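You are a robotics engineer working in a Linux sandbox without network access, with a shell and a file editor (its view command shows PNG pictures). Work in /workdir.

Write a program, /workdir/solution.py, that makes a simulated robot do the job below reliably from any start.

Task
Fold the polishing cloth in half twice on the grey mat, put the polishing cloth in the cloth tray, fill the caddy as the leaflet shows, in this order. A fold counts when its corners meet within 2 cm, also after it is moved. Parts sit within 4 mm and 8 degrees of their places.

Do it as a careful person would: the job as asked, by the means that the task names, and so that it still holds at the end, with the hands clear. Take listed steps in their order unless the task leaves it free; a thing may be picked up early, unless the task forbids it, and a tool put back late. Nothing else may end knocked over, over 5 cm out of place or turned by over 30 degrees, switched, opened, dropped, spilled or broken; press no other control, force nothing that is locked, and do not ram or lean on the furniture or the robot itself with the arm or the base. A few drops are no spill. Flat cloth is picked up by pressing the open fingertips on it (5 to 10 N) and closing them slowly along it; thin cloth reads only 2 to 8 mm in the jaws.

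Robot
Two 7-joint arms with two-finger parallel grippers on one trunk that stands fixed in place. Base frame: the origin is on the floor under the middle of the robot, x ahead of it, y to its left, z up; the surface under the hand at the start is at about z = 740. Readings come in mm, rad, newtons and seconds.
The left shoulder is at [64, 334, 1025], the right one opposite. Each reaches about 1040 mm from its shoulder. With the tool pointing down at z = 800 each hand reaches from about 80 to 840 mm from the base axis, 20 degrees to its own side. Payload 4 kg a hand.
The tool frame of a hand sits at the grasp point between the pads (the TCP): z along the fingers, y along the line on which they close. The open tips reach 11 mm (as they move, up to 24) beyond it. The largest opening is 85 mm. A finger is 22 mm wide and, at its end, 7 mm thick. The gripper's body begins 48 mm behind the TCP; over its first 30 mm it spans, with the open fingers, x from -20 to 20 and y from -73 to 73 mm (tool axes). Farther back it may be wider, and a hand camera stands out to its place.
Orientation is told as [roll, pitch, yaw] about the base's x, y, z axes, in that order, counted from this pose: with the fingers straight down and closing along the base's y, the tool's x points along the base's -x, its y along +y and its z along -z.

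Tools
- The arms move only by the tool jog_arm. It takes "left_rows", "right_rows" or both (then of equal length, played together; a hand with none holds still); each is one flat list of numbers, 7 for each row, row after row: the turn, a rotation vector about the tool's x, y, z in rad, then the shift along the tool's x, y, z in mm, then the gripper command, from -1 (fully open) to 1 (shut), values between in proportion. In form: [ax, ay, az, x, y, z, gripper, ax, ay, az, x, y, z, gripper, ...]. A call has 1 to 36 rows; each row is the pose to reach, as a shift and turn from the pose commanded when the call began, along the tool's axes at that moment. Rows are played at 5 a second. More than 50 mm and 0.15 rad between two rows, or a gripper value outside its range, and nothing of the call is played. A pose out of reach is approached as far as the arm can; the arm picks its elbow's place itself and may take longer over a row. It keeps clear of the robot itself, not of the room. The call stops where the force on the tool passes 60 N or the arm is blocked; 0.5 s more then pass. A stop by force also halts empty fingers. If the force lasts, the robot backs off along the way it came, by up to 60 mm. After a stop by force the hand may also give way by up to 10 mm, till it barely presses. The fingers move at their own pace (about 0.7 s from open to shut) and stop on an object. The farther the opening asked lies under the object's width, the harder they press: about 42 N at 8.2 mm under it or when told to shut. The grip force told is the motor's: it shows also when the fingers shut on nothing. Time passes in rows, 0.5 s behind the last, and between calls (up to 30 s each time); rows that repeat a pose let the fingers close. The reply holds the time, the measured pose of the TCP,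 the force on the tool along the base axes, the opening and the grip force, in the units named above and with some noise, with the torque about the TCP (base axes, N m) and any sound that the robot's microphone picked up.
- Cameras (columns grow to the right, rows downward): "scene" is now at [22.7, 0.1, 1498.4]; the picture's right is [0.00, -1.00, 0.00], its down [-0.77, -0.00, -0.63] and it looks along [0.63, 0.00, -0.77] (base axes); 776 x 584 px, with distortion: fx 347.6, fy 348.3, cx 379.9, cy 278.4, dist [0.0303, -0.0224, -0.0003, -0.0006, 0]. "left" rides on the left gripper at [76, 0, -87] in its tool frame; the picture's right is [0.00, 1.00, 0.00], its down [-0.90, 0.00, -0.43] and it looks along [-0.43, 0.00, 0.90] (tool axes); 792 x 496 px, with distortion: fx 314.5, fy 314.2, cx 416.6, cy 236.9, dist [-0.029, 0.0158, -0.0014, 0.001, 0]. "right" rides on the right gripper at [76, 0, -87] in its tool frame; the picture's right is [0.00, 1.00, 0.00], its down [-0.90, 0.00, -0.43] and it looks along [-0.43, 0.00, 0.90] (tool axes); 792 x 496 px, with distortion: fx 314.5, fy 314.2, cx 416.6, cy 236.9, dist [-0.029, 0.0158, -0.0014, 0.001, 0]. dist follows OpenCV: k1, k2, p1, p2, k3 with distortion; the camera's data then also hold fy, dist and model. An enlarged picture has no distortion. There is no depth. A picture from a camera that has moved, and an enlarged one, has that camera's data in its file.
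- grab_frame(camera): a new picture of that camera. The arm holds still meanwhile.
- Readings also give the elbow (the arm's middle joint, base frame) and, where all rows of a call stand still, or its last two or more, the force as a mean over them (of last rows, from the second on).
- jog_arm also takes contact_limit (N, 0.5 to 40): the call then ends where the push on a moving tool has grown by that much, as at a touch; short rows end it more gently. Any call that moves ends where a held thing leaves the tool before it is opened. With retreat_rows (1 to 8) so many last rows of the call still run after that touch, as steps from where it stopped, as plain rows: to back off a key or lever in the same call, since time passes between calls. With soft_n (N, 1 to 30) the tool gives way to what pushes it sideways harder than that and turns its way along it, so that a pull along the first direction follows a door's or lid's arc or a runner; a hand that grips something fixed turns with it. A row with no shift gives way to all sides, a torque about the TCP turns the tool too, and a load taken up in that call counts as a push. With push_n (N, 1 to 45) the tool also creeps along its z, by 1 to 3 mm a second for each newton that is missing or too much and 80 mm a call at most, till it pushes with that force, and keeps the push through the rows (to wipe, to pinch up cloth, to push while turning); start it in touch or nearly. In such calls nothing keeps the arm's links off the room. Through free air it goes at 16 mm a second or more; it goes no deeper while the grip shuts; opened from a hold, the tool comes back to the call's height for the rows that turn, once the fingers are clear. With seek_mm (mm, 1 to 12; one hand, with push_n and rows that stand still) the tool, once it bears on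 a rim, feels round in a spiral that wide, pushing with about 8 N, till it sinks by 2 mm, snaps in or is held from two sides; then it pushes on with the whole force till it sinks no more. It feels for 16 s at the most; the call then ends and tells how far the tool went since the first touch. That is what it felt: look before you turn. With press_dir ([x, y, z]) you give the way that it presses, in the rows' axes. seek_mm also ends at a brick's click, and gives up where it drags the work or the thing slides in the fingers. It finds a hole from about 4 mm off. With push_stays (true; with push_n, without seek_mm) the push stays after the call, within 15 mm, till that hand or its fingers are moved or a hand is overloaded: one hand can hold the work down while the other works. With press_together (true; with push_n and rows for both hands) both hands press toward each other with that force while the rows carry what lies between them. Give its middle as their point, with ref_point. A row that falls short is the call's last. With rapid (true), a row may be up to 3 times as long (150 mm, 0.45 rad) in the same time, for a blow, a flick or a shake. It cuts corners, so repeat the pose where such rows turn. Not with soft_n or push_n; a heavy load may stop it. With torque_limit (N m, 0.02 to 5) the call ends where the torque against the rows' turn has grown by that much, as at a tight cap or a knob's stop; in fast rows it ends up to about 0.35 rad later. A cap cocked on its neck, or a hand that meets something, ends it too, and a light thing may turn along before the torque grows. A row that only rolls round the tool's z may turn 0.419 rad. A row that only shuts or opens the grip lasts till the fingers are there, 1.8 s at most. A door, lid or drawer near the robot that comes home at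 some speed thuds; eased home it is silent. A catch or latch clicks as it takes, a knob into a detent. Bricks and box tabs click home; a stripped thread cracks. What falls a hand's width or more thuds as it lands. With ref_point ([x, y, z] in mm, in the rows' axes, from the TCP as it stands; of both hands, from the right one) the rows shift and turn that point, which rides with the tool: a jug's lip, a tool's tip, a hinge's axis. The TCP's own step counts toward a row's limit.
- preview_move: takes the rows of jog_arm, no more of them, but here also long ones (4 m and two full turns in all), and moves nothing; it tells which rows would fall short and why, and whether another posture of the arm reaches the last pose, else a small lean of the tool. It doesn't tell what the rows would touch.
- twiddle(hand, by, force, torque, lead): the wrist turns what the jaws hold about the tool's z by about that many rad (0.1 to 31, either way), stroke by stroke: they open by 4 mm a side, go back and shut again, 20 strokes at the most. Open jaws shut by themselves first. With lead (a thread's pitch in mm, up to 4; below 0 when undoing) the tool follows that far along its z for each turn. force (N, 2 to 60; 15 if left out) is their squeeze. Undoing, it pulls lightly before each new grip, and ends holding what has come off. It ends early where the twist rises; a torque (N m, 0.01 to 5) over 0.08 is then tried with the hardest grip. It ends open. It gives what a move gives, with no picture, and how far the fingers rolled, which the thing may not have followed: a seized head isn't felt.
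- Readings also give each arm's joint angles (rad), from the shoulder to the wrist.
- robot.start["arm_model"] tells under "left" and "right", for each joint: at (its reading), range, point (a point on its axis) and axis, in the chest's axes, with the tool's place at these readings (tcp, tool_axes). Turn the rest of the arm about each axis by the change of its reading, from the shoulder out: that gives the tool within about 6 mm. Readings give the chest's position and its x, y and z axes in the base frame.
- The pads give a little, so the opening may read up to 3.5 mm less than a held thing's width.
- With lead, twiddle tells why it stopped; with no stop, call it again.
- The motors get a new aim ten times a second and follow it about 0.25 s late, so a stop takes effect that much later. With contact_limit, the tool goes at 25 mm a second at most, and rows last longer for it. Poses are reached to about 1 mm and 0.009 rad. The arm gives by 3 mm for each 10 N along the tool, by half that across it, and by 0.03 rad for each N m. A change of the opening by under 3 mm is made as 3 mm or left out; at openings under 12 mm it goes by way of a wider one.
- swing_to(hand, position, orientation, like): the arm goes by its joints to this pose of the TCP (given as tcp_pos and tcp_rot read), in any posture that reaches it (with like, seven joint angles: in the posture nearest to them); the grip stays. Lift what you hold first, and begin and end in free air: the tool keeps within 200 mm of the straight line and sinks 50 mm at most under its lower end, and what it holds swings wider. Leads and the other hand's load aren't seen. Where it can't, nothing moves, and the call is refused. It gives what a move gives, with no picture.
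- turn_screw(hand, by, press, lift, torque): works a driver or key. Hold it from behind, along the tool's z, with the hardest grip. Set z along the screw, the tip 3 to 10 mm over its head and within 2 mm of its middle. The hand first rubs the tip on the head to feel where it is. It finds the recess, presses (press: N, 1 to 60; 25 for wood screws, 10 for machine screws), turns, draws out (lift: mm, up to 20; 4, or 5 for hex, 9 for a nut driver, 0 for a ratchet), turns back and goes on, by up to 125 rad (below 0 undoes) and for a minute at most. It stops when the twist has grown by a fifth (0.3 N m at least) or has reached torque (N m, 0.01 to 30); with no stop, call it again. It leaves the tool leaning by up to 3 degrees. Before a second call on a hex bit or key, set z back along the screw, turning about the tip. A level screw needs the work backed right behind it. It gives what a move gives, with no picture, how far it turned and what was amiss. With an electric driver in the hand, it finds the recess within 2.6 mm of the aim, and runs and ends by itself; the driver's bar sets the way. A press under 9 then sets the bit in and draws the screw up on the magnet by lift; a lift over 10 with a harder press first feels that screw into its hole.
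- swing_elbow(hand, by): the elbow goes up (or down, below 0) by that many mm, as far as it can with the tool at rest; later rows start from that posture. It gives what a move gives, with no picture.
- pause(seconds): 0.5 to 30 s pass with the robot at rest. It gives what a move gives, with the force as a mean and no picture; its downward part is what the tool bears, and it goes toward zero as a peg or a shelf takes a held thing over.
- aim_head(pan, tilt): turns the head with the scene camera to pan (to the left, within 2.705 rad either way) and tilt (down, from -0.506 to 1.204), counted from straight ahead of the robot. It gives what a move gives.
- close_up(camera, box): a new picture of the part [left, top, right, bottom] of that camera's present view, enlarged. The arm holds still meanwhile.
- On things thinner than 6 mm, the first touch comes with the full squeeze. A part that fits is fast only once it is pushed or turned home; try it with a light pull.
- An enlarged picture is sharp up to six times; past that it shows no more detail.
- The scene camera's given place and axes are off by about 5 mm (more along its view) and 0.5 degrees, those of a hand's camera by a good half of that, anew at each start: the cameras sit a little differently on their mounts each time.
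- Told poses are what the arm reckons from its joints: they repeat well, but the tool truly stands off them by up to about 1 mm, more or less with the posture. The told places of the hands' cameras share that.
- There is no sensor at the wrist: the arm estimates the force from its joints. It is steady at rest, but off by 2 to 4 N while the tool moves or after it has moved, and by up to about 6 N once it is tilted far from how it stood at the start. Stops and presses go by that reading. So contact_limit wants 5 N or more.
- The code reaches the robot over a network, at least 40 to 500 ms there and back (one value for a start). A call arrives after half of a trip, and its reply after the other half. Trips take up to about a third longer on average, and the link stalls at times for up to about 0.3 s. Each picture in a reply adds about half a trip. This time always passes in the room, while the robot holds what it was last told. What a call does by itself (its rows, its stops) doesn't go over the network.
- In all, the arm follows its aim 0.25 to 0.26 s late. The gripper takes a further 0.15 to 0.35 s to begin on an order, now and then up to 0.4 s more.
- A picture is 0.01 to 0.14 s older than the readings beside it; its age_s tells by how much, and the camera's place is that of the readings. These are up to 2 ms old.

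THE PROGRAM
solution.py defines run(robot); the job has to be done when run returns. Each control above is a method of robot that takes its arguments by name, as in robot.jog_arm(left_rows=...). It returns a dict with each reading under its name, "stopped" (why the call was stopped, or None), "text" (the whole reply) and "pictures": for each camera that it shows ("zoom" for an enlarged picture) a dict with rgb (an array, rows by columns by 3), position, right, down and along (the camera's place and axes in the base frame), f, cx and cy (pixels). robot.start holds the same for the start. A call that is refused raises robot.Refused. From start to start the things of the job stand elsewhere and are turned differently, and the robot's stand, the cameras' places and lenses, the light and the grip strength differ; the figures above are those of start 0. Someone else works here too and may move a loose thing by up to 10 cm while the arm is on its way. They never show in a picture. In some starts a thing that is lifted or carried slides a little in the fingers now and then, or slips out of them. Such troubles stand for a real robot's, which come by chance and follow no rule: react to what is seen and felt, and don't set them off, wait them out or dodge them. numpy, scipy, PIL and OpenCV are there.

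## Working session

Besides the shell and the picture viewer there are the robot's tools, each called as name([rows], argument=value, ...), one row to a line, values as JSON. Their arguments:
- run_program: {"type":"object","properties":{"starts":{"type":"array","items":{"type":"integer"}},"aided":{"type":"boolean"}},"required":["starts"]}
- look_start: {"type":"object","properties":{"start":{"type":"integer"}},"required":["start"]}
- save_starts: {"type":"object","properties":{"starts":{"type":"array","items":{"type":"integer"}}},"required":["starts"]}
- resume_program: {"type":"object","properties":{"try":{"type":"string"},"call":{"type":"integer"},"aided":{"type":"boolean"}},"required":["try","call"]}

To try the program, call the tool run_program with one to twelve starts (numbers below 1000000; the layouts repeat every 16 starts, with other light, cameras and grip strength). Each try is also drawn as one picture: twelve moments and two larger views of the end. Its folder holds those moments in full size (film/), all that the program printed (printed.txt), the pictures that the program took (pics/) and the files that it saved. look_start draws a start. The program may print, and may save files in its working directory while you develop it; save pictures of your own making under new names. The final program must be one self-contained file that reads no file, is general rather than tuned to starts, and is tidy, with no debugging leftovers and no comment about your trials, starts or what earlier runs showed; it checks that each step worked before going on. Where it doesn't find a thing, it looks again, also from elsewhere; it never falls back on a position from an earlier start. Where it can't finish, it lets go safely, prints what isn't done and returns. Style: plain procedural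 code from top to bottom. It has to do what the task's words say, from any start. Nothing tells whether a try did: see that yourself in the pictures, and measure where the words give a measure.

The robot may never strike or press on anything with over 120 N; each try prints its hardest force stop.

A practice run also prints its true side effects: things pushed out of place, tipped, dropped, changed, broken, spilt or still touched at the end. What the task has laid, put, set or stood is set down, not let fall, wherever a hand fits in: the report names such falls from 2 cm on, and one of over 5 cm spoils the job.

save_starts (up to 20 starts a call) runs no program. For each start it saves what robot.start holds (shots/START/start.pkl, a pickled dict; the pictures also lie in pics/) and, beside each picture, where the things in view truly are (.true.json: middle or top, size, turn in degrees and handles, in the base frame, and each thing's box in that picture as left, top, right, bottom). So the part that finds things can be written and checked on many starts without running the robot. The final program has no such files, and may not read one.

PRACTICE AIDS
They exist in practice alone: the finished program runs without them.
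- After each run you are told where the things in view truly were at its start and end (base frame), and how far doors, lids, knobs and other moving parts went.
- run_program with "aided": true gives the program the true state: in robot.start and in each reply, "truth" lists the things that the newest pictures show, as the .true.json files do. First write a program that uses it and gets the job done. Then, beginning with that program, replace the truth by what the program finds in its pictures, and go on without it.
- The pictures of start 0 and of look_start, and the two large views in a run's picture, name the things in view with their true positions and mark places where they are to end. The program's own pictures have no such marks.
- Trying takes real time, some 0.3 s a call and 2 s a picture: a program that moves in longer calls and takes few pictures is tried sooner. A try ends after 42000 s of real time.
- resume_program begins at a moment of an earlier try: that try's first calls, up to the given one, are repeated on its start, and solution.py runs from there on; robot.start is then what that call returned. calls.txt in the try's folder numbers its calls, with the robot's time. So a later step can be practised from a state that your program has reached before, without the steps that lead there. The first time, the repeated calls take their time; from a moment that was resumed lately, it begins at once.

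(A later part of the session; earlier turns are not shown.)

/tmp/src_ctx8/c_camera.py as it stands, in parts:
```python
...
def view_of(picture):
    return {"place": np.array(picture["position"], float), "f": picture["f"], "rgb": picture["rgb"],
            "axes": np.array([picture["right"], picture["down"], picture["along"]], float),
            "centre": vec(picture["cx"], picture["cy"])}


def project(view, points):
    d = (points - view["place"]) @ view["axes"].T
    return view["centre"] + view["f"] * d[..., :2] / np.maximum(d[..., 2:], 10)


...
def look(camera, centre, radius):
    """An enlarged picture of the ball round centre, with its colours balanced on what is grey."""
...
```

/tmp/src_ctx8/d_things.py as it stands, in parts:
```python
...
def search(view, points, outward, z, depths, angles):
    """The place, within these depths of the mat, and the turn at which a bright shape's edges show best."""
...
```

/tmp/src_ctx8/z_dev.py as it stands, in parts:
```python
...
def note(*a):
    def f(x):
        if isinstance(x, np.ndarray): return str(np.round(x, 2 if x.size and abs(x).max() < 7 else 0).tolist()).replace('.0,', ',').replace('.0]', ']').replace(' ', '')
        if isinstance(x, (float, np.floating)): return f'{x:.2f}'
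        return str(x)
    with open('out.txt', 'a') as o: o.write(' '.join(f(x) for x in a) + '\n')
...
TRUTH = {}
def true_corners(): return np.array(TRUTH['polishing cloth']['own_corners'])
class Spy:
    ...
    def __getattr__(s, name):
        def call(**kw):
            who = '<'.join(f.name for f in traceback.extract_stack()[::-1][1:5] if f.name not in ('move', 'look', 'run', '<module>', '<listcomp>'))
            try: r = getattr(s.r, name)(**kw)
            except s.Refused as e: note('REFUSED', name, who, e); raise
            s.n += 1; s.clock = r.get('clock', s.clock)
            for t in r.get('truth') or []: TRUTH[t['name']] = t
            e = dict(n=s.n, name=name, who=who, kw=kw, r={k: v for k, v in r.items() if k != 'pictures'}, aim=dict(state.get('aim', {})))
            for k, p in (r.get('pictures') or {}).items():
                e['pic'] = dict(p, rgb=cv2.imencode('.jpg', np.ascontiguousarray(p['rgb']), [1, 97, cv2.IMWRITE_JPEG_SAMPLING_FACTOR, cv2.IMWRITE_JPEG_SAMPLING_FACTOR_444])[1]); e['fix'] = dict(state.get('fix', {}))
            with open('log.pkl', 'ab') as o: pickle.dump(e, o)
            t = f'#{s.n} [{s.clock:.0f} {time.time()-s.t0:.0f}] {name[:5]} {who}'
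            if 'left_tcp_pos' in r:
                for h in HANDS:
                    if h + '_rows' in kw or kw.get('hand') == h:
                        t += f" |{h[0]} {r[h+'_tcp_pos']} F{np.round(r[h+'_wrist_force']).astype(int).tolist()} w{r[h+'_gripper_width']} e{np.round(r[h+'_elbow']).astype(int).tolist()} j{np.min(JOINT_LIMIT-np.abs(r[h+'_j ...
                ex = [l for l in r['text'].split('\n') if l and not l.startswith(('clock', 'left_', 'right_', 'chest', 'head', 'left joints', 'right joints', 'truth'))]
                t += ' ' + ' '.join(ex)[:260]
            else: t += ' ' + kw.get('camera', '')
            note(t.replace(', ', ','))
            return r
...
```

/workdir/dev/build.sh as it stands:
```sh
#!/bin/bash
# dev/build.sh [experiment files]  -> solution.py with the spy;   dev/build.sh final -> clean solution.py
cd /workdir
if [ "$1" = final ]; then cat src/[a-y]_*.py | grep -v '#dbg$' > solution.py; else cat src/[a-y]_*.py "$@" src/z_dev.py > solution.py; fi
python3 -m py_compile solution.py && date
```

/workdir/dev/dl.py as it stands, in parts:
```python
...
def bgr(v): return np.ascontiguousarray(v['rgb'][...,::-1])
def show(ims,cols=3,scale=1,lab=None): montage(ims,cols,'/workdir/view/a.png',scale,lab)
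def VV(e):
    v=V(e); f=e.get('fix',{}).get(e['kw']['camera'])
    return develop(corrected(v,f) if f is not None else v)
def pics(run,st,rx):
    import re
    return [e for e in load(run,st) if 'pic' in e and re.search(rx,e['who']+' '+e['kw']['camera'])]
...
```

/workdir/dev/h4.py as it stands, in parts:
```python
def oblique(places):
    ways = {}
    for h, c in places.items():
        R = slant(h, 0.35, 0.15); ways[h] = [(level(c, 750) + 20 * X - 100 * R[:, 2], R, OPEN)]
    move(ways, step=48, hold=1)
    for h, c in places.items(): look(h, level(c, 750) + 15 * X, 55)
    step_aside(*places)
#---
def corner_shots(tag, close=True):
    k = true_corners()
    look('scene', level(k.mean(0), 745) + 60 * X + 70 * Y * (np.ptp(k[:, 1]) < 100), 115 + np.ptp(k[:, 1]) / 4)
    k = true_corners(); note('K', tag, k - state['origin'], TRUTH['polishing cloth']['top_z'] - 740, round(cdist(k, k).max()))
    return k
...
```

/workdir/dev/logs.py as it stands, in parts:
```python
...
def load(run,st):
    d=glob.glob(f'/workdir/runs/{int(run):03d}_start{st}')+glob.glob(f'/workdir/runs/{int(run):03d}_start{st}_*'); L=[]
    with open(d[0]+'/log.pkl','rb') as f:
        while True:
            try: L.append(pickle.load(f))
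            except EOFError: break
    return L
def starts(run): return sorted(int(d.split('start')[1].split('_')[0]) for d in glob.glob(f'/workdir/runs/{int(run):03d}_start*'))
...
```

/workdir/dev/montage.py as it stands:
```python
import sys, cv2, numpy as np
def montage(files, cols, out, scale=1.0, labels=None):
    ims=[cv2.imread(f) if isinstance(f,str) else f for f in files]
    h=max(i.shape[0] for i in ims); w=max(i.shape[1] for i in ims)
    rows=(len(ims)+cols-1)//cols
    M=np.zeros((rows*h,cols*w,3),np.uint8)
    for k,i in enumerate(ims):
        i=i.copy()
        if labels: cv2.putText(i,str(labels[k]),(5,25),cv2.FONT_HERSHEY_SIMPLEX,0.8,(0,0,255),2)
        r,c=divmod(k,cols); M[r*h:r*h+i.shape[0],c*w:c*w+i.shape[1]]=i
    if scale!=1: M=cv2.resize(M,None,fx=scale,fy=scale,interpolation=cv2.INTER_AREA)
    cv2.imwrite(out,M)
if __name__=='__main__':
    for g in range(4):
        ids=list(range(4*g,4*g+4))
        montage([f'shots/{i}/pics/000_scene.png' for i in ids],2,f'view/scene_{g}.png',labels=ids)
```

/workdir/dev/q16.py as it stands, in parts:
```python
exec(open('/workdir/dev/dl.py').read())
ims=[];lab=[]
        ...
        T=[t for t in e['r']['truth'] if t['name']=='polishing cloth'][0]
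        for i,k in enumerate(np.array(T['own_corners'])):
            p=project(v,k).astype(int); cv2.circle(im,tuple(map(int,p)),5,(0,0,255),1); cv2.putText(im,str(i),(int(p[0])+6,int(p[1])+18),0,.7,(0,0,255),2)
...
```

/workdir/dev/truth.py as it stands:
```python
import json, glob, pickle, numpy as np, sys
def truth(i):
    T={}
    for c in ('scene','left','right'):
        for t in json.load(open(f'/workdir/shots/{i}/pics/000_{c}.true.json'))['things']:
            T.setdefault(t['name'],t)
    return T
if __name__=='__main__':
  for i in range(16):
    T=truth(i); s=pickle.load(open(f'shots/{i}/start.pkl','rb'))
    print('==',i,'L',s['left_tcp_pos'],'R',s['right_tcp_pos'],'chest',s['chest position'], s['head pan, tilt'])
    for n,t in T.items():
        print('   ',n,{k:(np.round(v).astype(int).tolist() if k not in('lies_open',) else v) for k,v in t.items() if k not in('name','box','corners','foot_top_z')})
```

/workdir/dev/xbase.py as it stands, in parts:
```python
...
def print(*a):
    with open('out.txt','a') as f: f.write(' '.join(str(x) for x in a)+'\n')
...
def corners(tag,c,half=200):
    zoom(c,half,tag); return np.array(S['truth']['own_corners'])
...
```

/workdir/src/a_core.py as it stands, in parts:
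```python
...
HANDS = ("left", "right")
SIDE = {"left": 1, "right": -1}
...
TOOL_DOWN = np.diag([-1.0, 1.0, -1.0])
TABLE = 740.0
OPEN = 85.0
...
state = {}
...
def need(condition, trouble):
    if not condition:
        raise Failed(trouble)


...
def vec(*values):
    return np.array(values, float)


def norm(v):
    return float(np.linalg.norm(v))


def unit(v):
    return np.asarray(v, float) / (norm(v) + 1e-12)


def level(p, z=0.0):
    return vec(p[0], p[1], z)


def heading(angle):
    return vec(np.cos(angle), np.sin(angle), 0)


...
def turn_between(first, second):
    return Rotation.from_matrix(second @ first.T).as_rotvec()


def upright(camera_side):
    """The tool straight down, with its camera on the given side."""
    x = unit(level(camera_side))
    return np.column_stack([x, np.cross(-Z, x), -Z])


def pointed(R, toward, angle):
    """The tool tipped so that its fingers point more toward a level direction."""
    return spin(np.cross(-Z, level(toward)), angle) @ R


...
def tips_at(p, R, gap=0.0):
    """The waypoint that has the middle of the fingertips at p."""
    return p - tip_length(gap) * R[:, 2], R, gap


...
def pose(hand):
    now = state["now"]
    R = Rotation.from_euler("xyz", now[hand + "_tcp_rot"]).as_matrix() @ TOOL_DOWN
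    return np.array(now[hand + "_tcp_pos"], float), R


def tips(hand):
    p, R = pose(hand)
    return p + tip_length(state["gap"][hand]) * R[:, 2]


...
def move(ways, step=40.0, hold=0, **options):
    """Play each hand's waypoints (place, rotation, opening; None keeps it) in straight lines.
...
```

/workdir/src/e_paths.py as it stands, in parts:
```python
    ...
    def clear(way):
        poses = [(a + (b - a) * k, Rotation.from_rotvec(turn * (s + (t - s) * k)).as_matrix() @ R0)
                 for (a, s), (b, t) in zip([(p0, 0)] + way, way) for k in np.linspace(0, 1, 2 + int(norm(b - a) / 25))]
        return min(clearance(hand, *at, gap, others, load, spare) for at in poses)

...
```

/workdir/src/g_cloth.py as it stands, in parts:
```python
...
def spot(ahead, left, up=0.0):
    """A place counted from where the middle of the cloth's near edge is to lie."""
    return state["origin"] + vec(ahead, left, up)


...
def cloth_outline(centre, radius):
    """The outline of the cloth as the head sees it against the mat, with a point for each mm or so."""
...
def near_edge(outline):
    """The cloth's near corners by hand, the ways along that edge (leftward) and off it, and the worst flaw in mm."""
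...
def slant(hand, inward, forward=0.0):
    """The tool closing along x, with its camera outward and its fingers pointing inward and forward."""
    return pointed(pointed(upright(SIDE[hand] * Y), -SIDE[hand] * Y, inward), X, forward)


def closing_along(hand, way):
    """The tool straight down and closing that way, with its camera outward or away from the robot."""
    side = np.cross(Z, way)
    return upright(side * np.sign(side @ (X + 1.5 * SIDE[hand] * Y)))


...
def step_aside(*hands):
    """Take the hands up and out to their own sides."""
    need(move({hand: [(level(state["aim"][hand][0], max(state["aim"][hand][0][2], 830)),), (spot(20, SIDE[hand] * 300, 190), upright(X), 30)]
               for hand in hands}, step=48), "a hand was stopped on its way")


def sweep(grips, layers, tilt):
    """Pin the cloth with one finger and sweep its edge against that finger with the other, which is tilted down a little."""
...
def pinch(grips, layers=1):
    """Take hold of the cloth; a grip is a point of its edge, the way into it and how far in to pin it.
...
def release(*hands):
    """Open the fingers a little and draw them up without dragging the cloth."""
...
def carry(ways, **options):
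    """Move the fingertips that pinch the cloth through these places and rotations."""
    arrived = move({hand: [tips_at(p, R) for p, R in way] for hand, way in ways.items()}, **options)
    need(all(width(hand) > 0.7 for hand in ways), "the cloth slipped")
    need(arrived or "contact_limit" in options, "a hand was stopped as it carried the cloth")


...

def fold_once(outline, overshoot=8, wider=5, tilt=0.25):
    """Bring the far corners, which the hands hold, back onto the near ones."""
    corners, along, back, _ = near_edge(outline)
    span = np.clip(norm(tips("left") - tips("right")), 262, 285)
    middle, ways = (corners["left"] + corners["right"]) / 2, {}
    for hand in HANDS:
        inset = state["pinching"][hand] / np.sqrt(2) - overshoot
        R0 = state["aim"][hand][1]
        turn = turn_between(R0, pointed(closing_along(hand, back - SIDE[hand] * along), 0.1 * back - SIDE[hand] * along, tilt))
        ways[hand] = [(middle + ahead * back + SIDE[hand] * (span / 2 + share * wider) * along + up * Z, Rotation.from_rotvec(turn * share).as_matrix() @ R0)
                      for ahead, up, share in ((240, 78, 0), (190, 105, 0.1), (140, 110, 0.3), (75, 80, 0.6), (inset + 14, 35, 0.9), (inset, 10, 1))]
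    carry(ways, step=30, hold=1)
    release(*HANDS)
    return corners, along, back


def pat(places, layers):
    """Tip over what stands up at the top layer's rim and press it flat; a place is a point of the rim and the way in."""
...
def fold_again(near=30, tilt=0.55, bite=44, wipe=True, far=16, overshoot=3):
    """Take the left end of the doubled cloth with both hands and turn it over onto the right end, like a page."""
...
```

```bash
cd /workdir; cat > dev/res.py <<'E'


def restore(robot, run, st, n):
    d = f'/workdir/runs/{run}_start{st}/'; L = []
    with open(d + 'log.pkl', 'rb') as f:
        while len(L) < n: L.append(pickle.load(f))
    S = pickle.load(open('/workdir/shots/5/start.pkl', 'rb')); now = robot.start
    if 'left_tcp_pos' not in now: now = [e['r'] for e in L if 'left_tcp_pos' in e['r']][-1]
    for e in L:
        for t in e['r'].get('truth') or []: TRUTH.setdefault('_', 0); TRUTH[t['name']] = t
    if 'state' in L[-1]: state.update(pickle.loads(L[-1]['state']))
    else:
        txt = open(d + 'out.txt').read(); F, W = map(float, re.search(r'calib .* (\S+) (\S+)\n', txt).groups())
        state.update(front=F, wall=W, origin=vec(*eval(re.search(r'origin (\S+)', txt).group(1))), parts={}, seated=set(), tried=[], held=None, pinching={},
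                     fix=[e['fix'] for e in L if 'fix' in e][-1], tray=level(TRUTH['cloth tray']['middle'], TABLE), arms=S['arm_model']); state['tray turn'] = 0.
    state.update(robot=robot, now=S, cameras={})
    for hand in HANDS:
        view, (p, R) = view_of(S['pictures'][hand]), pose(hand)
        state['cameras'][hand] = dict(view, place=R.T @ (view['place'] - p), axes=view['axes'] @ R)
    state['cameras']['scene'] = view_of(robot.grab_frame(camera='scene')['pictures']['scene'])
    state['now'] = now; state['aim'] = {h: pose(h) for h in HANDS}; state['gap'] = {}
    for h in HANDS: state['gap'][h] = (1 - [e['kw'][h + '_rows'][-1] for e in L if h + '_rows' in e['kw']][-1]) * OPEN / 2
def K(tag):
    look('scene', level(true_corners().mean(0), 745) + 30 * X, 60 + np.ptp(true_corners()[:, 1]) / 2.6); k = true_corners()
    note('K', tag, k - state['origin'], round(TRUTH['polishing cloth']['top_z'] - 740), *[round(state['now'][h + '_wrist_force'][2], 1) for h in HANDS]); return k
E
python3 - <<'E'
s=open('/workdir/src/z_dev.py').read()
s=s.replace("            for k, p in (r.get('pictures')","            e['state'] = pickle.dumps({k: v for k, v in state.items() if k not in ('robot', 'cameras', 'now')})\n            for k, p in (r.get('pictures')")
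open('/workdir/src/z_dev.py','w').write(s)
E
sed -n '/^def oblique/,/^#---/p' dev/h4.py > dev/ob.py
cat > dev/i1.py <<'E'


def experiment(robot):
    restore(robot, '019', 961, 77)
    d = {h: unit(X - SIDE[h] * Y) for h in HANDS}; top = {'left': 0, 'right': 1}
    def stroke(inside, up, shift=lambda h: 0 * X, hold=1):
        k = true_corners(); P = {h: level(k[top[h]] + inside * d[h], TABLE + 4) for h in HANDS}
        at = lambda h, p: tips_at(p, closing_along(h, d[h]))
        move({h: [at(h, P[h] + 30 * Z)] for h in HANDS}, step=48)
        move({h: [at(h, P[h] + 10 * Z), at(h, P[h] + up * Z), at(h, P[h] + up * Z), at(h, P[h] + up * Z + shift(h))] for h in HANDS}, step=8, hold=hold)
        note('F', *[state['now'][h + '_wrist_force'] for h in HANDS], *[tips(h) - P[h] for h in HANDS])
        move({h: [at(h, P[h] + 30 * Z + shift(h))] for h in HANDS}, step=15)
    K('start')
    stroke(10, -4); K('pat10')
    stroke(22, -4); K('pat22')
    stroke(16, -4, hold=25); K('long16')
    k = true_corners(); oblique({h: k[top[h]] for h in HANDS})
    stroke(16, -3, lambda h: 10 * X); K('+x10 -3')
    stroke(16, -1.5, lambda h: 8 * SIDE[h] * Y); K('out8 -1.5')
    stroke(16, -1.5, lambda h: -10 * X); K('-x10 -1.5')
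    stroke(16, -5, lambda h: -8 * SIDE[h] * Y); K('in8 -5')
    k = true_corners(); oblique({h: k[top[h]] for h in HANDS})
E
dev/build.sh dev/res.py dev/ob.py dev/i1.py
```

```text
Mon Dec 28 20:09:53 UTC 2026
```

resume_program(try="019_start961", call=77, aided=true)

```text
start 961: the program ran to its end; ended at 152 s after 0 calls; force stops 0; side effects: none; picture: runs/020_start961/film.png
truly, at the start (base frame, mm): polishing cloth middle [484.0, -39.0, 759.0], its own corners [[577.0, -45.0, 747.0], [541.0, -118.0, 747.0], [396.0, -44.0, 741.0], [453.0, 78.0, 741.0]], 27% lying open; grey mat top [648.0, -35.0, 740.0], turned -90.0 degrees; tray top [518.0, 300.0, 744.0], turned -90.0 degrees; four-hole caddy middle [572.0, -216.0, 754.0], turned -157.0 degrees; cleaner bottle middle [709.0, -330.0, 796.0], turned 71.0 degrees; dust blower middle [333.0, -321.0, 804.0], turned 40.0 degrees; swab tube middle [501.0, -363.0, 782.0], turned 31.0 degrees; lens brush middle [415.0, -286.0, 748.0], turned 94.0 degrees; cloth tray middle [518.0, 300.0, 751.0], turned -90.0 degrees; caddy leaflet middle [819.0, -48.0, 873.0], turned -109.0 degrees
truly, at the end (base frame, mm): polishing cloth middle [455.0, -20.0, 743.0], its own corners [[372.0, 135.0, 752.0], [386.0, -165.0, 746.0], [397.0, -179.0, 741.0], [385.0, 132.0, 741.0]], 51% lying open; grey mat top [648.0, -35.0, 740.0], turned -90.0 degrees; tray top [518.0, 300.0, 744.0], turned -90.0 degrees; four-hole caddy middle [572.0, -317.0, 754.0], turned -157.0 degrees; cleaner bottle middle [709.0, -330.0, 796.0], turned 71.0 degrees; dust blower middle [333.0, -321.0, 804.0], turned 40.0 degrees; swab tube middle [501.0, -363.0, 782.0], turned 31.0 degrees; lens brush middle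 [415.0, -286.0, 748.0], turned 94.0 degrees; cloth tray middle [518.0, 300.0, 751.0], turned -90.0 degrees; scrap tray middle [588.0, 530.0, 754.0], turned -90.0 degrees
recent call last):
  File "solution.py", line 1541, in run
    try: (globals().get('experiment') or main_run)(Spy(robot))
         ~~~~~~~~~~~~~~~~~~~~~~~~~~~~~~~~~~~~~~~~~^^^^^^^^^^^^
  File "solution.py", line 1477, in experiment
    restore(robot, '019', 961, 77)
    ~~~~~~~^^^^^^^^^^^^^^^^^^^^^^^
  File "solution.py", line 1455, in restore
    fix=[e['fix'] for e in L if 'fix' in e][-1], tray=level(TRUTH['cloth tray']['middle'], TABLE), arms=S['arm_model']); state['tray turn'] = 0.
                                                            ~~~~~~~~~~~~~~~~~~~^^^^^^^^^^
KeyError: 'middle'
```

```bash
cd /workdir; d=$(ls -d runs/* | tail -1); echo $d; grep -vE '^#' $d/out.txt
```

```text
runs/020_start961
Traceback (most recent call last):
  File "solution.py", line 1541, in run
    try: (globals().get('experiment') or main_run)(Spy(robot))
         ~~~~~~~~~~~~~~~~~~~~~~~~~~~~~~~~~~~~~~~~~^^^^^^^^^^^^
  File "solution.py", line 1477, in experiment
    restore(robot, '019', 961, 77)
    ~~~~~~~^^^^^^^^^^^^^^^^^^^^^^^
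  File "solution.py", line 1455, in restore
    fix=[e['fix'] for e in L if 'fix' in e][-1], tray=level(TRUTH['cloth tray']['middle'], TABLE), arms=S['arm_model']); state['tray turn'] = 0.
                                                            ~~~~~~~~~~~~~~~~~~~^^^^^^^^^^
KeyError: 'middle'
```

```bash
cd /workdir; sed -i "s/level(TRUTH\['cloth tray'\]\['middle'\], TABLE)/vec(*eval(re.search(r'calib (\\\\S+)', txt).group(1))[0])/" dev/res.py; grep -n "tray=" dev/res.py; dev/build.sh dev/res.py dev/ob.py dev/i1.py
```

```text
15:                     fix=[e['fix'] for e in L if 'fix' in e][-1], tray=vec(*eval(re.search(r'calib (\S+)', txt).group(1))[0]), arms=S['arm_model']); state['tray turn'] = 0.
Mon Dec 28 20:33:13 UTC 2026
```

resume_program(try="019_start961", call=77, aided=true)

```text
start 961: the program ran to its end; ended at 200 s after 38 calls; force stops 0; side effects: none; picture: runs/021_start961/film.png
truly, at the start (base frame, mm): polishing cloth middle [484.0, -39.0, 759.0], its own corners [[577.0, -45.0, 747.0], [541.0, -118.0, 747.0], [396.0, -44.0, 741.0], [453.0, 78.0, 741.0]], 27% lying open; grey mat top [648.0, -35.0, 740.0], turned -90.0 degrees; tray top [518.0, 300.0, 744.0], turned -90.0 degrees; four-hole caddy middle [572.0, -216.0, 754.0], turned -157.0 degrees; cleaner bottle middle [709.0, -330.0, 796.0], turned 71.0 degrees; dust blower middle [333.0, -321.0, 804.0], turned 40.0 degrees; swab tube middle [501.0, -363.0, 782.0], turned 31.0 degrees; lens brush middle [415.0, -286.0, 748.0], turned 94.0 degrees; cloth tray middle [518.0, 300.0, 751.0], turned -90.0 degrees; caddy leaflet middle [819.0, -48.0, 873.0], turned -109.0 degrees
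truly, at the end (base frame, mm): polishing cloth middle [452.0, -21.0, 742.0], its own corners [[364.0, 136.0, 744.0], [367.0, -166.0, 749.0], [398.0, -180.0, 741.0], [386.0, 129.0, 741.0]], 54% lying open; grey mat top [648.0, -35.0, 740.0], turned -90.0 degrees; tray top [518.0, 300.0, 744.0], turned -90.0 degrees; four-hole caddy middle [572.0, -317.0, 754.0], turned -157.0 degrees; cleaner bottle middle [709.0, -330.0, 796.0], turned 71.0 degrees; dust blower middle [333.0, -321.0, 804.0], turned 40.0 degrees; swab tube middle [501.0, -363.0, 782.0], turned 31.0 degrees; lens brush middle [415.0, -286.0, 748.0], turned 94.0 degrees; cloth tray middle [518.0, 300.0, 751.0], turned -90.0 degrees; scrap tray middle [588.0, 530.0, 754.0], turned -90.0 degrees
```

```bash
cd /workdir; d=$(ls -d runs/* | tail -1); echo $d; grep -vE '^#' $d/out.txt
```

```text
runs/021_start961
K start [[-23,148,12],[-9,-152,6],[2,-166,1],[-10,145,1]] 17 0.10 0.20
F [-1.7, -0.8, 7.3] [-1.0, -1.6, 7.5] [0.11,0.12,-1.76] [0.11,-0.12,-1.76]
K pat10 [[-23,149,8],[-14,-154,9],[2,-166,1],[-10,145,1]] 17 -2.20 0.90
F [-2.1, 0.4, 9.2] [-0.8, -1.2, 8.2] [0.13,0.11,-1.46] [0.11,0.41,-1.56]
K pat22 [[-23,150,8],[-14,-156,10],[2,-166,1],[-10,145,1]] 17 0.20 1.80
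F [-0.5, 1.0, 7.8] [0.8, -1.4, 9.2] [-0.45,0.48,-1.56] [0.55,0.15,-1.96]
K long16 [[-23,150,8],[-14,-156,10],[2,-166,1],[-10,145,1]] 17 -0.80 0.00
F [-3.5, -0.9, 5.4] [-2.2, -0.3, 7.9] [9,-0,-2] [9,0,-2]
K +x10 -3 [[-21,149,6],[-14,-155,9],[3,-166,1],[-8,144,1]] 17 -0.90 -1.00
F [-0.4, -1.8, 3.1] [1.2, 0.2, 2.3] [0,8,-2] [-0,-9,-2]
K out8 -1.5 [[-21,154,4],[-15,-158,9],[3,-166,1],[-8,144,1]] 17 -0.80 -2.00
F [0.2, 1.2, 3.8] [1.5, 0.7, 2.0] [-10,0,-2] [-10,-0,-2]
K -x10 -1.5 [[-30,153,5],[-25,-158,10],[3,-166,1],[-8,144,1]] 16 1.00 0.00
F [0.1, 5.7, 11.1] [2.3, -4.6, 10.9] [-0.03,-6.07,-2.26] [0.45,6.45,-2.56]
K in8 -5 [[-31,149,4],[-28,-153,9],[3,-167,1],[-9,142,1]] 16 -1.20 1.90
```

```bash
cd /workdir; cat > dev/ov.py <<'E'
# ov.py RUN[,RUN] ST[,ST] REGEX cols w [max] : marked pictures
exec(open('/workdir/dev/dl.py').read())
ims=[];lab=[]; W=int(sys.argv[5])
for run in sys.argv[1].split(','):
  for st in (starts(run) if sys.argv[2]=='all' else map(int,sys.argv[2].split(','))):
    P=pics(run,st,sys.argv[3])
    if len(sys.argv)>6: P=eval('P['+sys.argv[6]+']')
    for e in P:
        v=VV(e); im=bgr(v).copy()
        for T in [t for t in e['r'].get('truth',[]) if t['name']=='polishing cloth']:
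            for i,k in enumerate(np.array(T['own_corners'])):
                p=project(v,k).astype(int); cv2.circle(im,tuple(map(int,p)),5,(0,0,255),1); cv2.putText(im,str(i),(int(p[0])+6,int(p[1])+18),0,.7,(0,0,255),2)
        h,w=im.shape[:2]; c=min(w//2,int(h*.62)); im=im[:,w//2-c:w//2+c]
        ims.append(cv2.resize(im,(W,int(W/1.24)),interpolation=cv2.INTER_AREA)); lab.append(f"{run} {st} #{e['n']} {e['kw']['camera'][0]}")
show(ims,int(sys.argv[4]),1,lab)
E
python3 dev/ov.py 021 961 oblique 4 380
```

```text
(no output)
```

View /workdir/view/a.png

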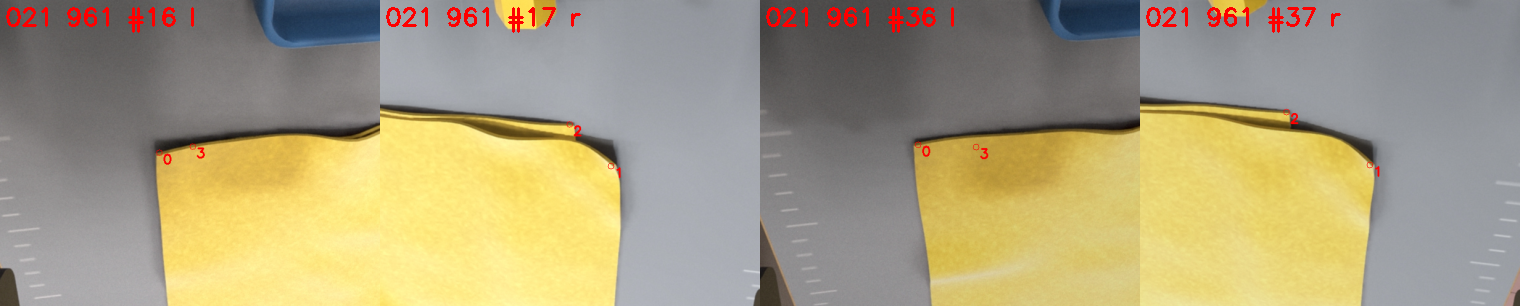

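```bash
cd /workdir; cat > dev/q18.py <<'E'
exec(open('/workdir/dev/dl.py').read())
import re
np.set_printoptions(precision=0,suppress=True,linewidth=200)
def kk(e): return np.array([t for t in e['r']['truth'] if t['name']=='polishing cloth'][0]['own_corners'])
def tp(e,h):
    R=Rotation.from_euler('xyz',e['r'][h+'_tcp_rot']).as_matrix()@TOOL_DOWN; return np.array(e['r'][h+'_tcp_pos'])+23.7*R[:,2],R
f=lambda v:str([int(round(x)) for x in v]).replace(' ','')
for st in (1003,1008,1050,914,935,961,982,867,956):
    L=load('019',st); txt=open(f'/workdir/runs/019_start{st}/out.txt').read(); o=vec(*eval(re.search(r'origin (\S+)',txt).group(1)))
    i=[i for i,e in enumerate(L) if 'fold_once' in e['who']][0]
    before=kk(L[i-1]); after=kk(next(e for e in L[i:] if 'corner_shots' in e['who'])); lay=L[i-2]
    ed=re.findall(r'edge (\S+) (\S+)',txt.split('carry<fold_once')[0])[-1]; s=str(st)
    for j,h in enumerate(HANDS):
        b=np.argmax(before@(SIDE[h]*Y-X)); t=np.argmin(np.linalg.norm(before-tp(lay,h)[0],axis=1)); p,R=tp(lay,h)
        s+=f" | {h[0]} meas{f((vec(*eval(ed[j]))+o-before[b])[:2])} moved{f((after[b]-before[b])[:2])} injaw{f(R.T@(before[t]-p))} w{L[i]['r'][h+'_gripper_width']} tip{f((tp(L[i],h)[0]-before[b])[:2])} top-tip{f(after[t]-level(tp(L[i],h)[0],740))}"
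    print(s)
E
python3 dev/q18.py
```

```text
1003 | l meas[-3,-2] moved[0,0] injaw[0,-1,1] w1.6 tip[13,-18] top-tip[-18,12,1] | r meas[-2,-1] moved[0,-1] injaw[-1,1,-6] w2.4 tip[12,18] top-tip[-18,-7,8]
1008 | l meas[1,-2] moved[3,0] injaw[3,0,-10] w2.1 tip[17,-8] top-tip[-33,0,2] | r meas[1,2] moved[-3,0] injaw[-2,1,-7] w2.3 tip[14,12] top-tip[-13,-13,9]
1050 | l meas[-17,2] moved[-18,-7] injaw[4,0,-2] w1.7 tip[-1,-7] top-tip[-11,1,15] | r meas[0,-1] moved[-8,2] injaw[-1,0,-9] w2.9 tip[14,10] top-tip[-11,-5,19]
914 | l meas[-2,-2] moved[3,0] injaw[-2,-1,1] w2.0 tip[11,-15] top-tip[-13,15,12] | r meas[-2,1] moved[-2,0] injaw[-2,0,-6] w2.3 tip[11,14] top-tip[-27,4,6]
935 | l meas[-2,-2] moved[1,0] injaw[4,0,-1] w2.0 tip[13,-16] top-tip[-14,13,16] | r meas[-1,1] moved[-1,0] injaw[-1,0,-8] w2.3 tip[11,18] top-tip[-21,-1,7]
961 | l meas[-5,-1] moved[-1,0] injaw[-1,0,-19] w2.0 tip[12,-11] top-tip[-26,14,12] | r meas[-2,1] moved[0,0] injaw[0,0,-8] w2.8 tip[12,11] top-tip[-23,3,6]
982 | l meas[-3,-2] moved[-1,1] injaw[-5,0,-10] w2.0 tip[15,-9] top-tip[-13,18,8] | r meas[0,-1] moved[7,-3] injaw[-2,0,-6] w2.7 tip[17,6] top-tip[-15,16,3]
867 | l meas[1,0] moved[-11,-1] injaw[1,0,-7] w1.9 tip[17,-13] top-tip[-16,14,3] | r meas[-1,2] moved[7,-5] injaw[-2,-1,-17] w3.3 tip[14,19] top-tip[-12,-21,13]
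956 | l meas[0,-2] moved[0,0] injaw[3,1,-10] w1.7 tip[15,10] top-tip[-26,2,2] | r meas[-10,-21] moved[4,-4] injaw[-3,0,-7] w2.4 tip[7,-30] top-tip[-15,-10,2]
```

```bash
cd /workdir
cat > dev/ob.py <<'E'


def peek(places, turn=2.1):
    ways = {}
    for h, (c, side) in places.items():
        R = pointed(upright(heading(side * turn)), -heading(side * turn), 0.12); eye = level(c, 748) + 15 * X - 10 * side * Y + 125 * heading(side * turn) + 150 * Z
        ways[h] = [(eye - R @ state['cameras'][h]['place'], R, OPEN)]
    move(ways, step=48, hold=1)
    for h, (c, side) in places.items(): look(h, level(c, 748) + 15 * X - 10 * side * Y, 52)
    step_aside(*places)
def stroke(P, up, shifts, layers=2, hold=1, d=None):
    at = lambda h, p: tips_at(level(p, TABLE + 2 * layers + p[2]), closing_along(h, (d or {}).get(h, Y)))
    P = {h: level(p) for h, p in P.items()}
    move({h: [at(h, p + 40 * Z)] for h, p in P.items()}, step=48)
    move({h: [at(h, p + 10 * Z), at(h, p + up * Z), at(h, p + up * Z), at(h, p + up * Z + shifts.get(h, 0 * X))] for h, p in P.items()}, step=8, hold=hold)
    note('F', *[state['now'][h + '_wrist_force'][2] for h in P])
    move({h: [at(h, p + 40 * Z + shifts.get(h, 0 * X))] for h, p in P.items()}, step=15)
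E
cat > dev/i2.py <<'E'


def experiment(robot):
    restore(robot, '019', 961, 77)
    d = {h: unit(X - SIDE[h] * Y) for h in HANDS}; top = {'left': 0, 'right': 1}; low = {'left': 3, 'right': 2}
    k = true_corners()
    stroke({h: k[top[h]] + 16 * d[h] for h in HANDS}, -3, {h: 3 * SIDE[h] * Y for h in HANDS}, d=d); k = K('pat')
    stroke({h: k[top[h]] + 110 * X - 20 * SIDE[h] * Y for h in HANDS}, -2, {h: (k[low[h]] - k[top[h]])[0] * X for h in HANDS}); k = K('back')
    if VAR[0]: peek({h: (k[low[h]], SIDE[h]) for h in HANDS})
    else: step_aside(*HANDS)
    c, along, back, depth = fold_again(*VAR[1:])
    k = K('fold2'); peek({'right': (c, -1)})
    pat({'right': (c + VAR[1] * back, along)}, 4); K('pat45'); pat({'right': (c + 12 * back, along)}, 4); K('pat12'); peek({'right': (c, -1)})
E
echo "VAR=(1,48,.36,44,1)" > dev/var.py; dev/build.sh dev/res.py dev/ob.py dev/i2.py dev/var.py
cat > dev/last.sh <<'E'
#!/bin/bash
cd /workdir; d=$(ls -d runs/* | tail -1); echo $d $(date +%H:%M); grep -vE '^(#|truth|edge|F )' $d/out.txt | cut -c1-200 | tail -${1:-20}
E
chmod +x dev/last.sh
```

```text
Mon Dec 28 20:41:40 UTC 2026
```

resume_program(try="019_start961", call=77, aided=true)

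```text
start 961: the program ran to its end; ended at 225 s after 43 calls; force stops 0; side effects: none; picture: runs/022_start961/film.png
truly, at the start (base frame, mm): polishing cloth middle [484.0, -39.0, 759.0], its own corners [[577.0, -45.0, 747.0], [541.0, -118.0, 747.0], [396.0, -44.0, 741.0], [453.0, 78.0, 741.0]], 27% lying open; grey mat top [648.0, -35.0, 740.0], turned -90.0 degrees; tray top [518.0, 300.0, 744.0], turned -90.0 degrees; four-hole caddy middle [572.0, -216.0, 754.0], turned -157.0 degrees; cleaner bottle middle [709.0, -330.0, 796.0], turned 71.0 degrees; dust blower middle [333.0, -321.0, 804.0], turned 40.0 degrees; swab tube middle [501.0, -363.0, 782.0], turned 31.0 degrees; lens brush middle [415.0, -286.0, 748.0], turned 94.0 degrees; cloth tray middle [518.0, 300.0, 751.0], turned -90.0 degrees; caddy leaflet middle [819.0, -48.0, 873.0], turned -109.0 degrees
truly, at the end (base frame, mm): polishing cloth middle [466.0, -108.0, 746.0], its own corners [[404.0, -194.0, 750.0], [385.0, -154.0, 752.0], [398.0, -179.0, 741.0], [407.0, -177.0, 756.0]], 27% lying open; grey mat top [648.0, -35.0, 740.0], turned -90.0 degrees; tray top [518.0, 300.0, 744.0], turned -90.0 degrees; four-hole caddy middle [572.0, -317.0, 754.0], turned -157.0 degrees; cleaner bottle middle [709.0, -330.0, 796.0], turned 71.0 degrees; dust blower middle [333.0, -321.0, 804.0], turned 40.0 degrees; swab tube middle [501.0, -363.0, 782.0], turned 31.0 degrees; lens brush middle [415.0, -286.0, 748.0], turned 94.0 degrees; cloth tray middle [518.0, 300.0, 751.0], turned -90.0 degrees; scrap tray middle [588.0, 530.0, 754.0], turned -90.0 degrees
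```

```bash
cd /workdir; dev/last.sh; python3 dev/ov.py 022 961 'peek|fold_again<exp.*scene' 3 480
```

```text
runs/022_start961 20:49
K pat [[-23,151,8],[-10,-153,11],[2,-166,1],[-10,145,1]] 17 -1.40 0.30
K back [[-14,150,6],[-2,-153,12],[4,-167,1],[-9,145,1]] 17 0.70 -1.30
depth 153.74
W 2 3.20
W 2 2.80
K laid2 [[20,-122,20],[-9,-142,12],[3,-166,1],[16,-123,19]] 43.00
K fold2 [[14,-177,20],[-10,-141,12],[3,-166,1],[15,-152,28]] 28 -1.70 1.60
K pat45 [[10,-181,10],[-10,-141,12],[3,-166,1],[13,-162,20]] 28 -1.70 1.90
K pat12 [[9,-181,10],[-10,-141,12],[3,-166,1],[12,-164,16]] 28 -1.80 0.70
```

View /workdir/view/a.png

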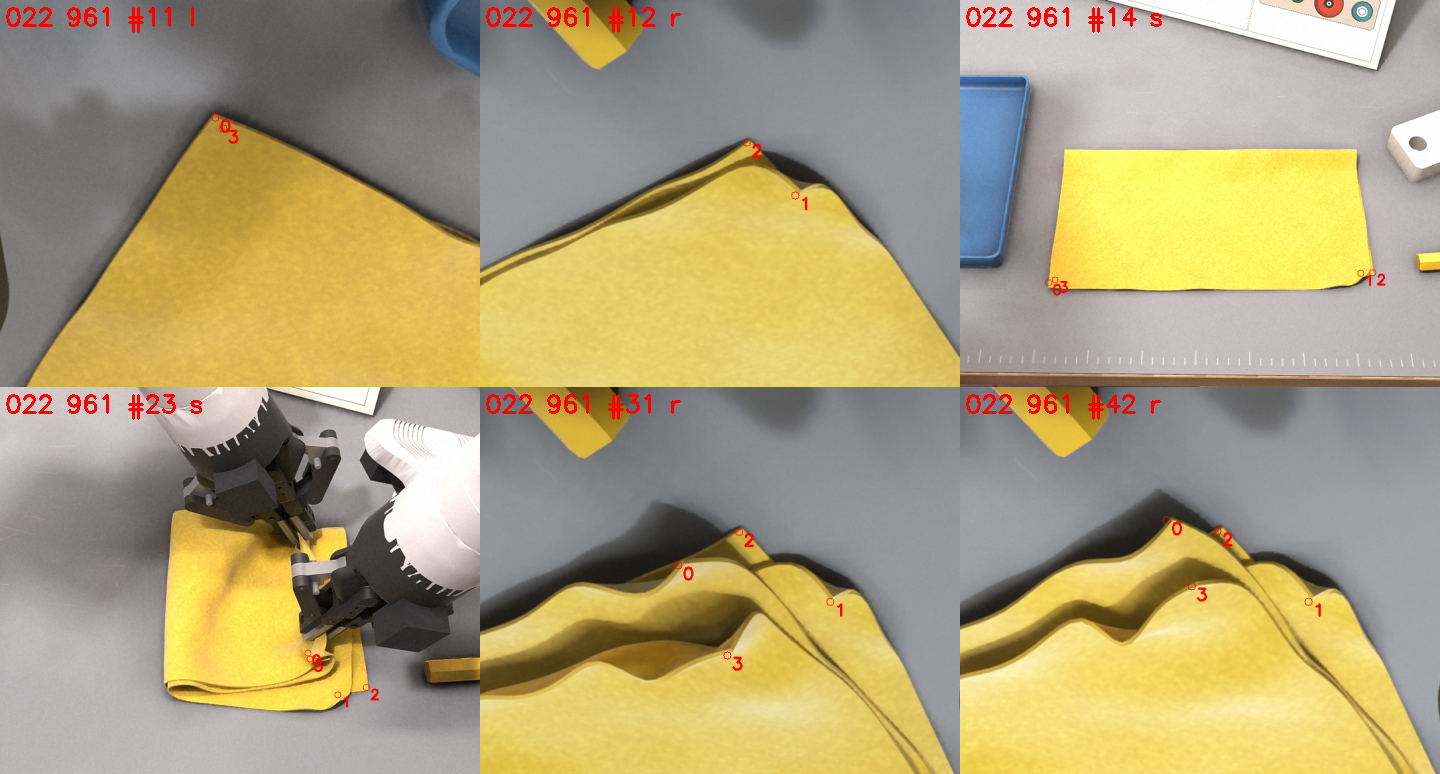

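```bash
cd /workdir; cat > dev/i3.py <<'E'


def prelude(robot):
    restore(robot, '019', 961, 77)
    d = {h: unit(X - SIDE[h] * Y) for h in HANDS}; top = {'left': 0, 'right': 1}; low = {'left': 3, 'right': 2}
    k = true_corners()
    stroke({h: k[top[h]] + 110 * X - 20 * SIDE[h] * Y for h in HANDS}, -2, {h: (k[low[h]] - k[top[h]])[0] * X * 1.2 for h in HANDS}); k = K('back')
    step_aside(*HANDS); return k
def centre(bite, offset):
    outline = cloth_outline(spot(80, 0), 200); corners, along, back, _ = near_edge(outline)
    mid = (corners['left'] + corners['right']) / 2 + offset * along
    pts = outline[np.abs((outline - mid) @ along) < 3]; near, far = pts[np.argmin(pts @ back)], pts[np.argmax(pts @ back)] - 3 * back
    need(pinch({'left': (far, -back, bite)}, layers=2), 'missed')
    carry({'left': [(tips('left') + 12 * Z, slant('left', 0.75))]})
    need(pinch({'right': (near, back, bite)}, layers=2), 'missed')
    P = {h: level(tips(h), TABLE) for h in HANDS}
    def at(*way, **o): carry({'left': [(P['left'] + y * Y + z * Z, slant('left', l)) for y, z, l, r in way], 'right': [(P['right'] + y * Y + z * Z, slant('right', r, .3)) for y, z, l, r in way]}, **o)
    at((0, 40, .45, .15), (0, 190, .3, .15), (-130, 185, .3, .15), step=25, hold=3); K('hang'); look('scene', spot(80, -130, 90), 130)
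    at((-110, 145, .4, .1), (-30, 70, .7, 0), (10, 35, .8, 0), step=25, hold=1); K('laid')
    at((100, 24, .8, 0), step=15, hold=1); K('dragged')
    release(*HANDS); step_aside(*HANDS); k = K('free'); peek({'right': (k[2], -1)})
def experiment(robot):
    prelude(robot); centre(*VAR)
E
echo "VAR=(36,-6)" > dev/var.py; dev/build.sh dev/res.py dev/ob.py dev/i3.py dev/var.py
```

```text
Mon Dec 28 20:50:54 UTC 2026
```

resume_program(try="019_start961", call=77, aided=true)

```text
start 961: the program ran to its end; ended at 203 s after 28 calls; force stops 0; side effects: none; picture: runs/023_start961/film.png
truly, at the start (base frame, mm): polishing cloth middle [484.0, -39.0, 759.0], its own corners [[577.0, -45.0, 747.0], [541.0, -118.0, 747.0], [396.0, -44.0, 741.0], [453.0, 78.0, 741.0]], 27% lying open; grey mat top [648.0, -35.0, 740.0], turned -90.0 degrees; tray top [518.0, 300.0, 744.0], turned -90.0 degrees; four-hole caddy middle [572.0, -216.0, 754.0], turned -157.0 degrees; cleaner bottle middle [709.0, -330.0, 796.0], turned 71.0 degrees; dust blower middle [333.0, -321.0, 804.0], turned 40.0 degrees; swab tube middle [501.0, -363.0, 782.0], turned 31.0 degrees; lens brush middle [415.0, -286.0, 748.0], turned 94.0 degrees; cloth tray middle [518.0, 300.0, 751.0], turned -90.0 degrees; caddy leaflet middle [819.0, -48.0, 873.0], turned -109.0 degrees
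truly, at the end (base frame, mm): polishing cloth middle [500.0, 19.0, 750.0], its own corners [[387.0, -7.0, 741.0], [408.0, -55.0, 750.0], [568.0, -118.0, 741.0], [553.0, -21.0, 741.0]], 37% lying open; grey mat top [648.0, -35.0, 740.0], turned -90.0 degrees; tray top [518.0, 300.0, 744.0], turned -90.0 degrees; four-hole caddy middle [572.0, -317.0, 754.0], turned -157.0 degrees; cleaner bottle middle [709.0, -330.0, 796.0], turned 71.0 degrees; dust blower middle [333.0, -321.0, 804.0], turned 40.0 degrees; swab tube middle [501.0, -363.0, 782.0], turned 31.0 degrees; lens brush middle [415.0, -286.0, 748.0], turned 94.0 degrees; cloth tray middle [518.0, 300.0, 751.0], turned -90.0 degrees; scrap tray middle [588.0, 530.0, 754.0], turned -90.0 degrees
```

```bash
cd /workdir; dev/last.sh; python3 dev/ov.py 023 961 'centre' 3 480 1:
```

```text
runs/023_start961 20:58
K back [[-9,150,11],[-3,-152,11],[2,-166,1],[-1,149,1]] 17 0.30 1.10
W 2 3.50
W 2 6.00
K hang [[-17,-117,80],[-3,-166,75],[165,-155,1],[145,-91,1]] 209 0.20 1.70
K laid [[-17,-60,1],[6,-116,10],[164,-153,1],[151,-91,1]] 58 3.00 2.30
K dragged [[-8,6,1],[14,-41,11],[173,-105,1],[158,-8,1]] 49 2.30 1.50
K free [[-8,6,1],[13,-42,10],[173,-105,1],[158,-8,1]] 46 0.10 0.20
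```

View /workdir/view/a.png

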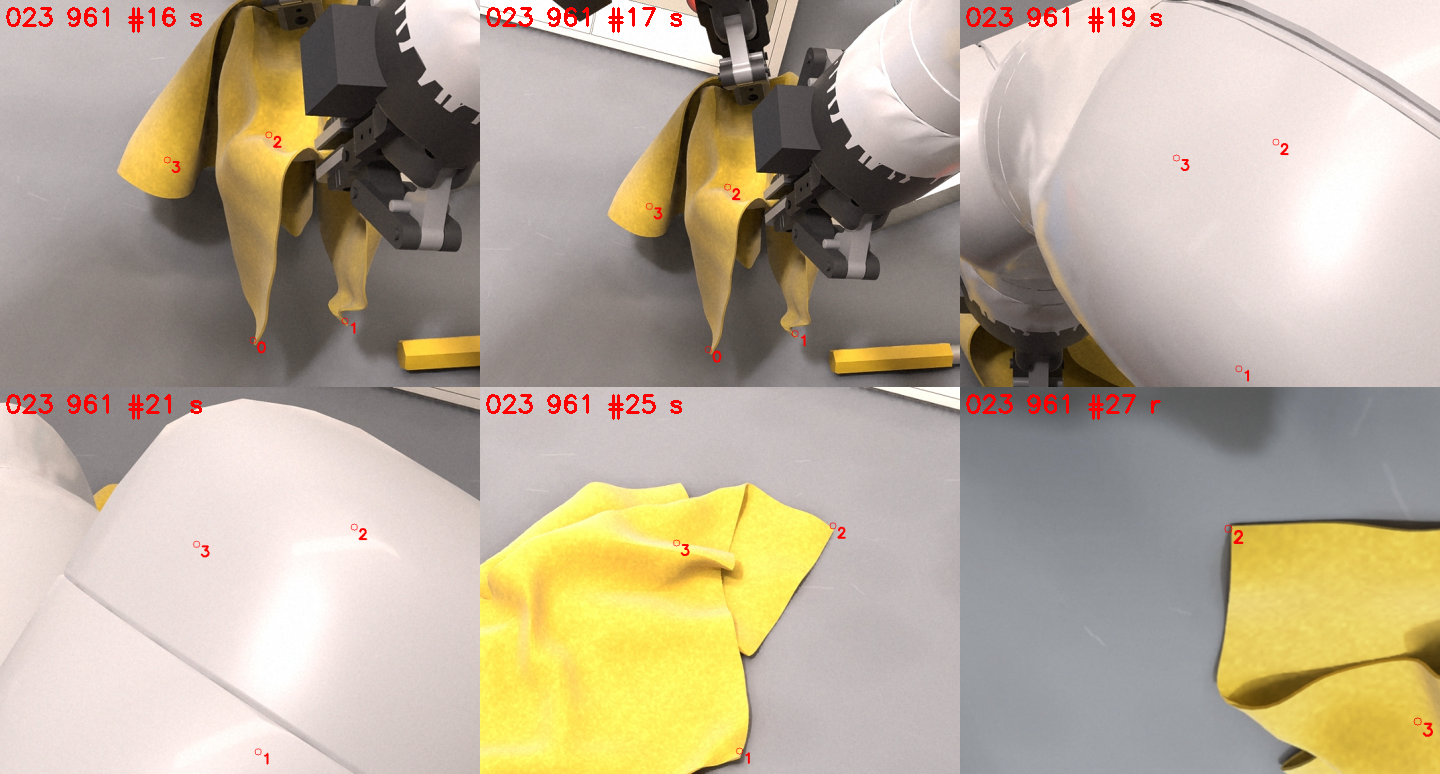

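```bash
cd /workdir; cat > dev/i4.py <<'E'


def prelude(robot):
    restore(robot, '019', 961, 77)
    d = {h: unit(X - SIDE[h] * Y) for h in HANDS}; top = {'left': 0, 'right': 1}; low = {'left': 3, 'right': 2}
    k = true_corners()
    stroke({h: k[top[h]] + 110 * X - 20 * SIDE[h] * Y for h in HANDS}, -2, {h: (k[low[h]] - k[top[h]])[0] * X * 1.3 for h in HANDS}); k = K('back')
    stroke({'right': k[1] + 25 * d['right']}, -2, {'right': -14 * Y}); k = K('right')
    step_aside(*HANDS); return k
def flip(k, near=64, bite=44, tilt=.36, sw=.07, apex=90, wipe=14, lean=.15):
    outline = cloth_outline(spot(80, 0), 200); corners = {'left': level(k[3], TABLE), 'right': level(k[2], TABLE)}
    along = unit(corners['left'] - corners['right']); back = np.cross(along, Z)
    def rim(end, ahead):
        points = outline[np.abs((outline - corners[end]) @ back - ahead) < 6]
        return corners[end] + ahead * back + SIDE[end] * np.max(SIDE[end] * (points - corners[end]) @ along) * along
    depth = np.max(((outline - corners["left"]) @ back)[(corners["left"] - outline) @ along < 60]) - 7
    places = {"left": depth - 14, "right": near}
    for hand, ahead in places.items():
        sweep({hand: (rim("left", ahead), -along, bite if hand == 'right' else 44)}, 2, sw)
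        if hand == "left": carry({hand: [(tips(hand) + 14 * Z, pointed(pointed(upright(back), -back, 0.2), -along, 0.9))]})
    ends = {hand: rim("right", ahead - 2) + 41 * along for hand, ahead in places.items()}
    ends["right"] = corners["right"] + (near - 4) * back + ((corners["left"] - tips("right")) @ along) * along
    lasts = {"left": pointed(pointed(upright(back), back, -.1), -along, 0.9 - tilt), "right": pointed(pointed(upright(back), back, lean), along, tilt)}
    ways = {}
    for hand, end in ends.items():
        start, first = level(tips(hand), TABLE), state["aim"][hand][1]; turn = turn_between(first, lasts[hand])
        ways[hand] = [(start + share * (end - start) + up * Z, Rotation.from_rotvec(turn * share).as_matrix() @ first)
                      for share, up in ((0.1, 38), (0.3, .82 * apex), (0.5, apex), (0.7, .85 * apex), (0.88, 45), (1, 17))]
    carry(ways, step=30, hold=1); K('laid2')
    move({hand: (state["aim"][hand][0] + 3 * Z, None, 26) for hand in HANDS}, hold=1); state["pinching"].clear()
    away = -44 * along + (wipe - 20) * Z
    move({hand: [(state["aim"][hand][0] + away,), (state["aim"][hand][0] + away + 60 * Z + 40 * Y * (hand == "left"), pointed(upright(X), X, 0.15) if hand == "right" else None)] for hand in HANDS}, step=15)
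    step_aside(*HANDS); c = corners['right']; K('fold2')
    if PEEK: peek({'right': (c, -1)})
    pat({'right': (c + near * back, along)}, 4); K('pat45'); pat({'right': (c + 14 * back, along)}, 4); K('pat12'); peek({'right': (c, -1)})
def experiment(robot):
    flip(prelude(robot), **VAR)
E
echo "PEEK=1; VAR=dict()" > dev/var.py; dev/build.sh dev/res.py dev/ob.py dev/i4.py dev/var.py
```

```text
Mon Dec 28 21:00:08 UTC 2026
```

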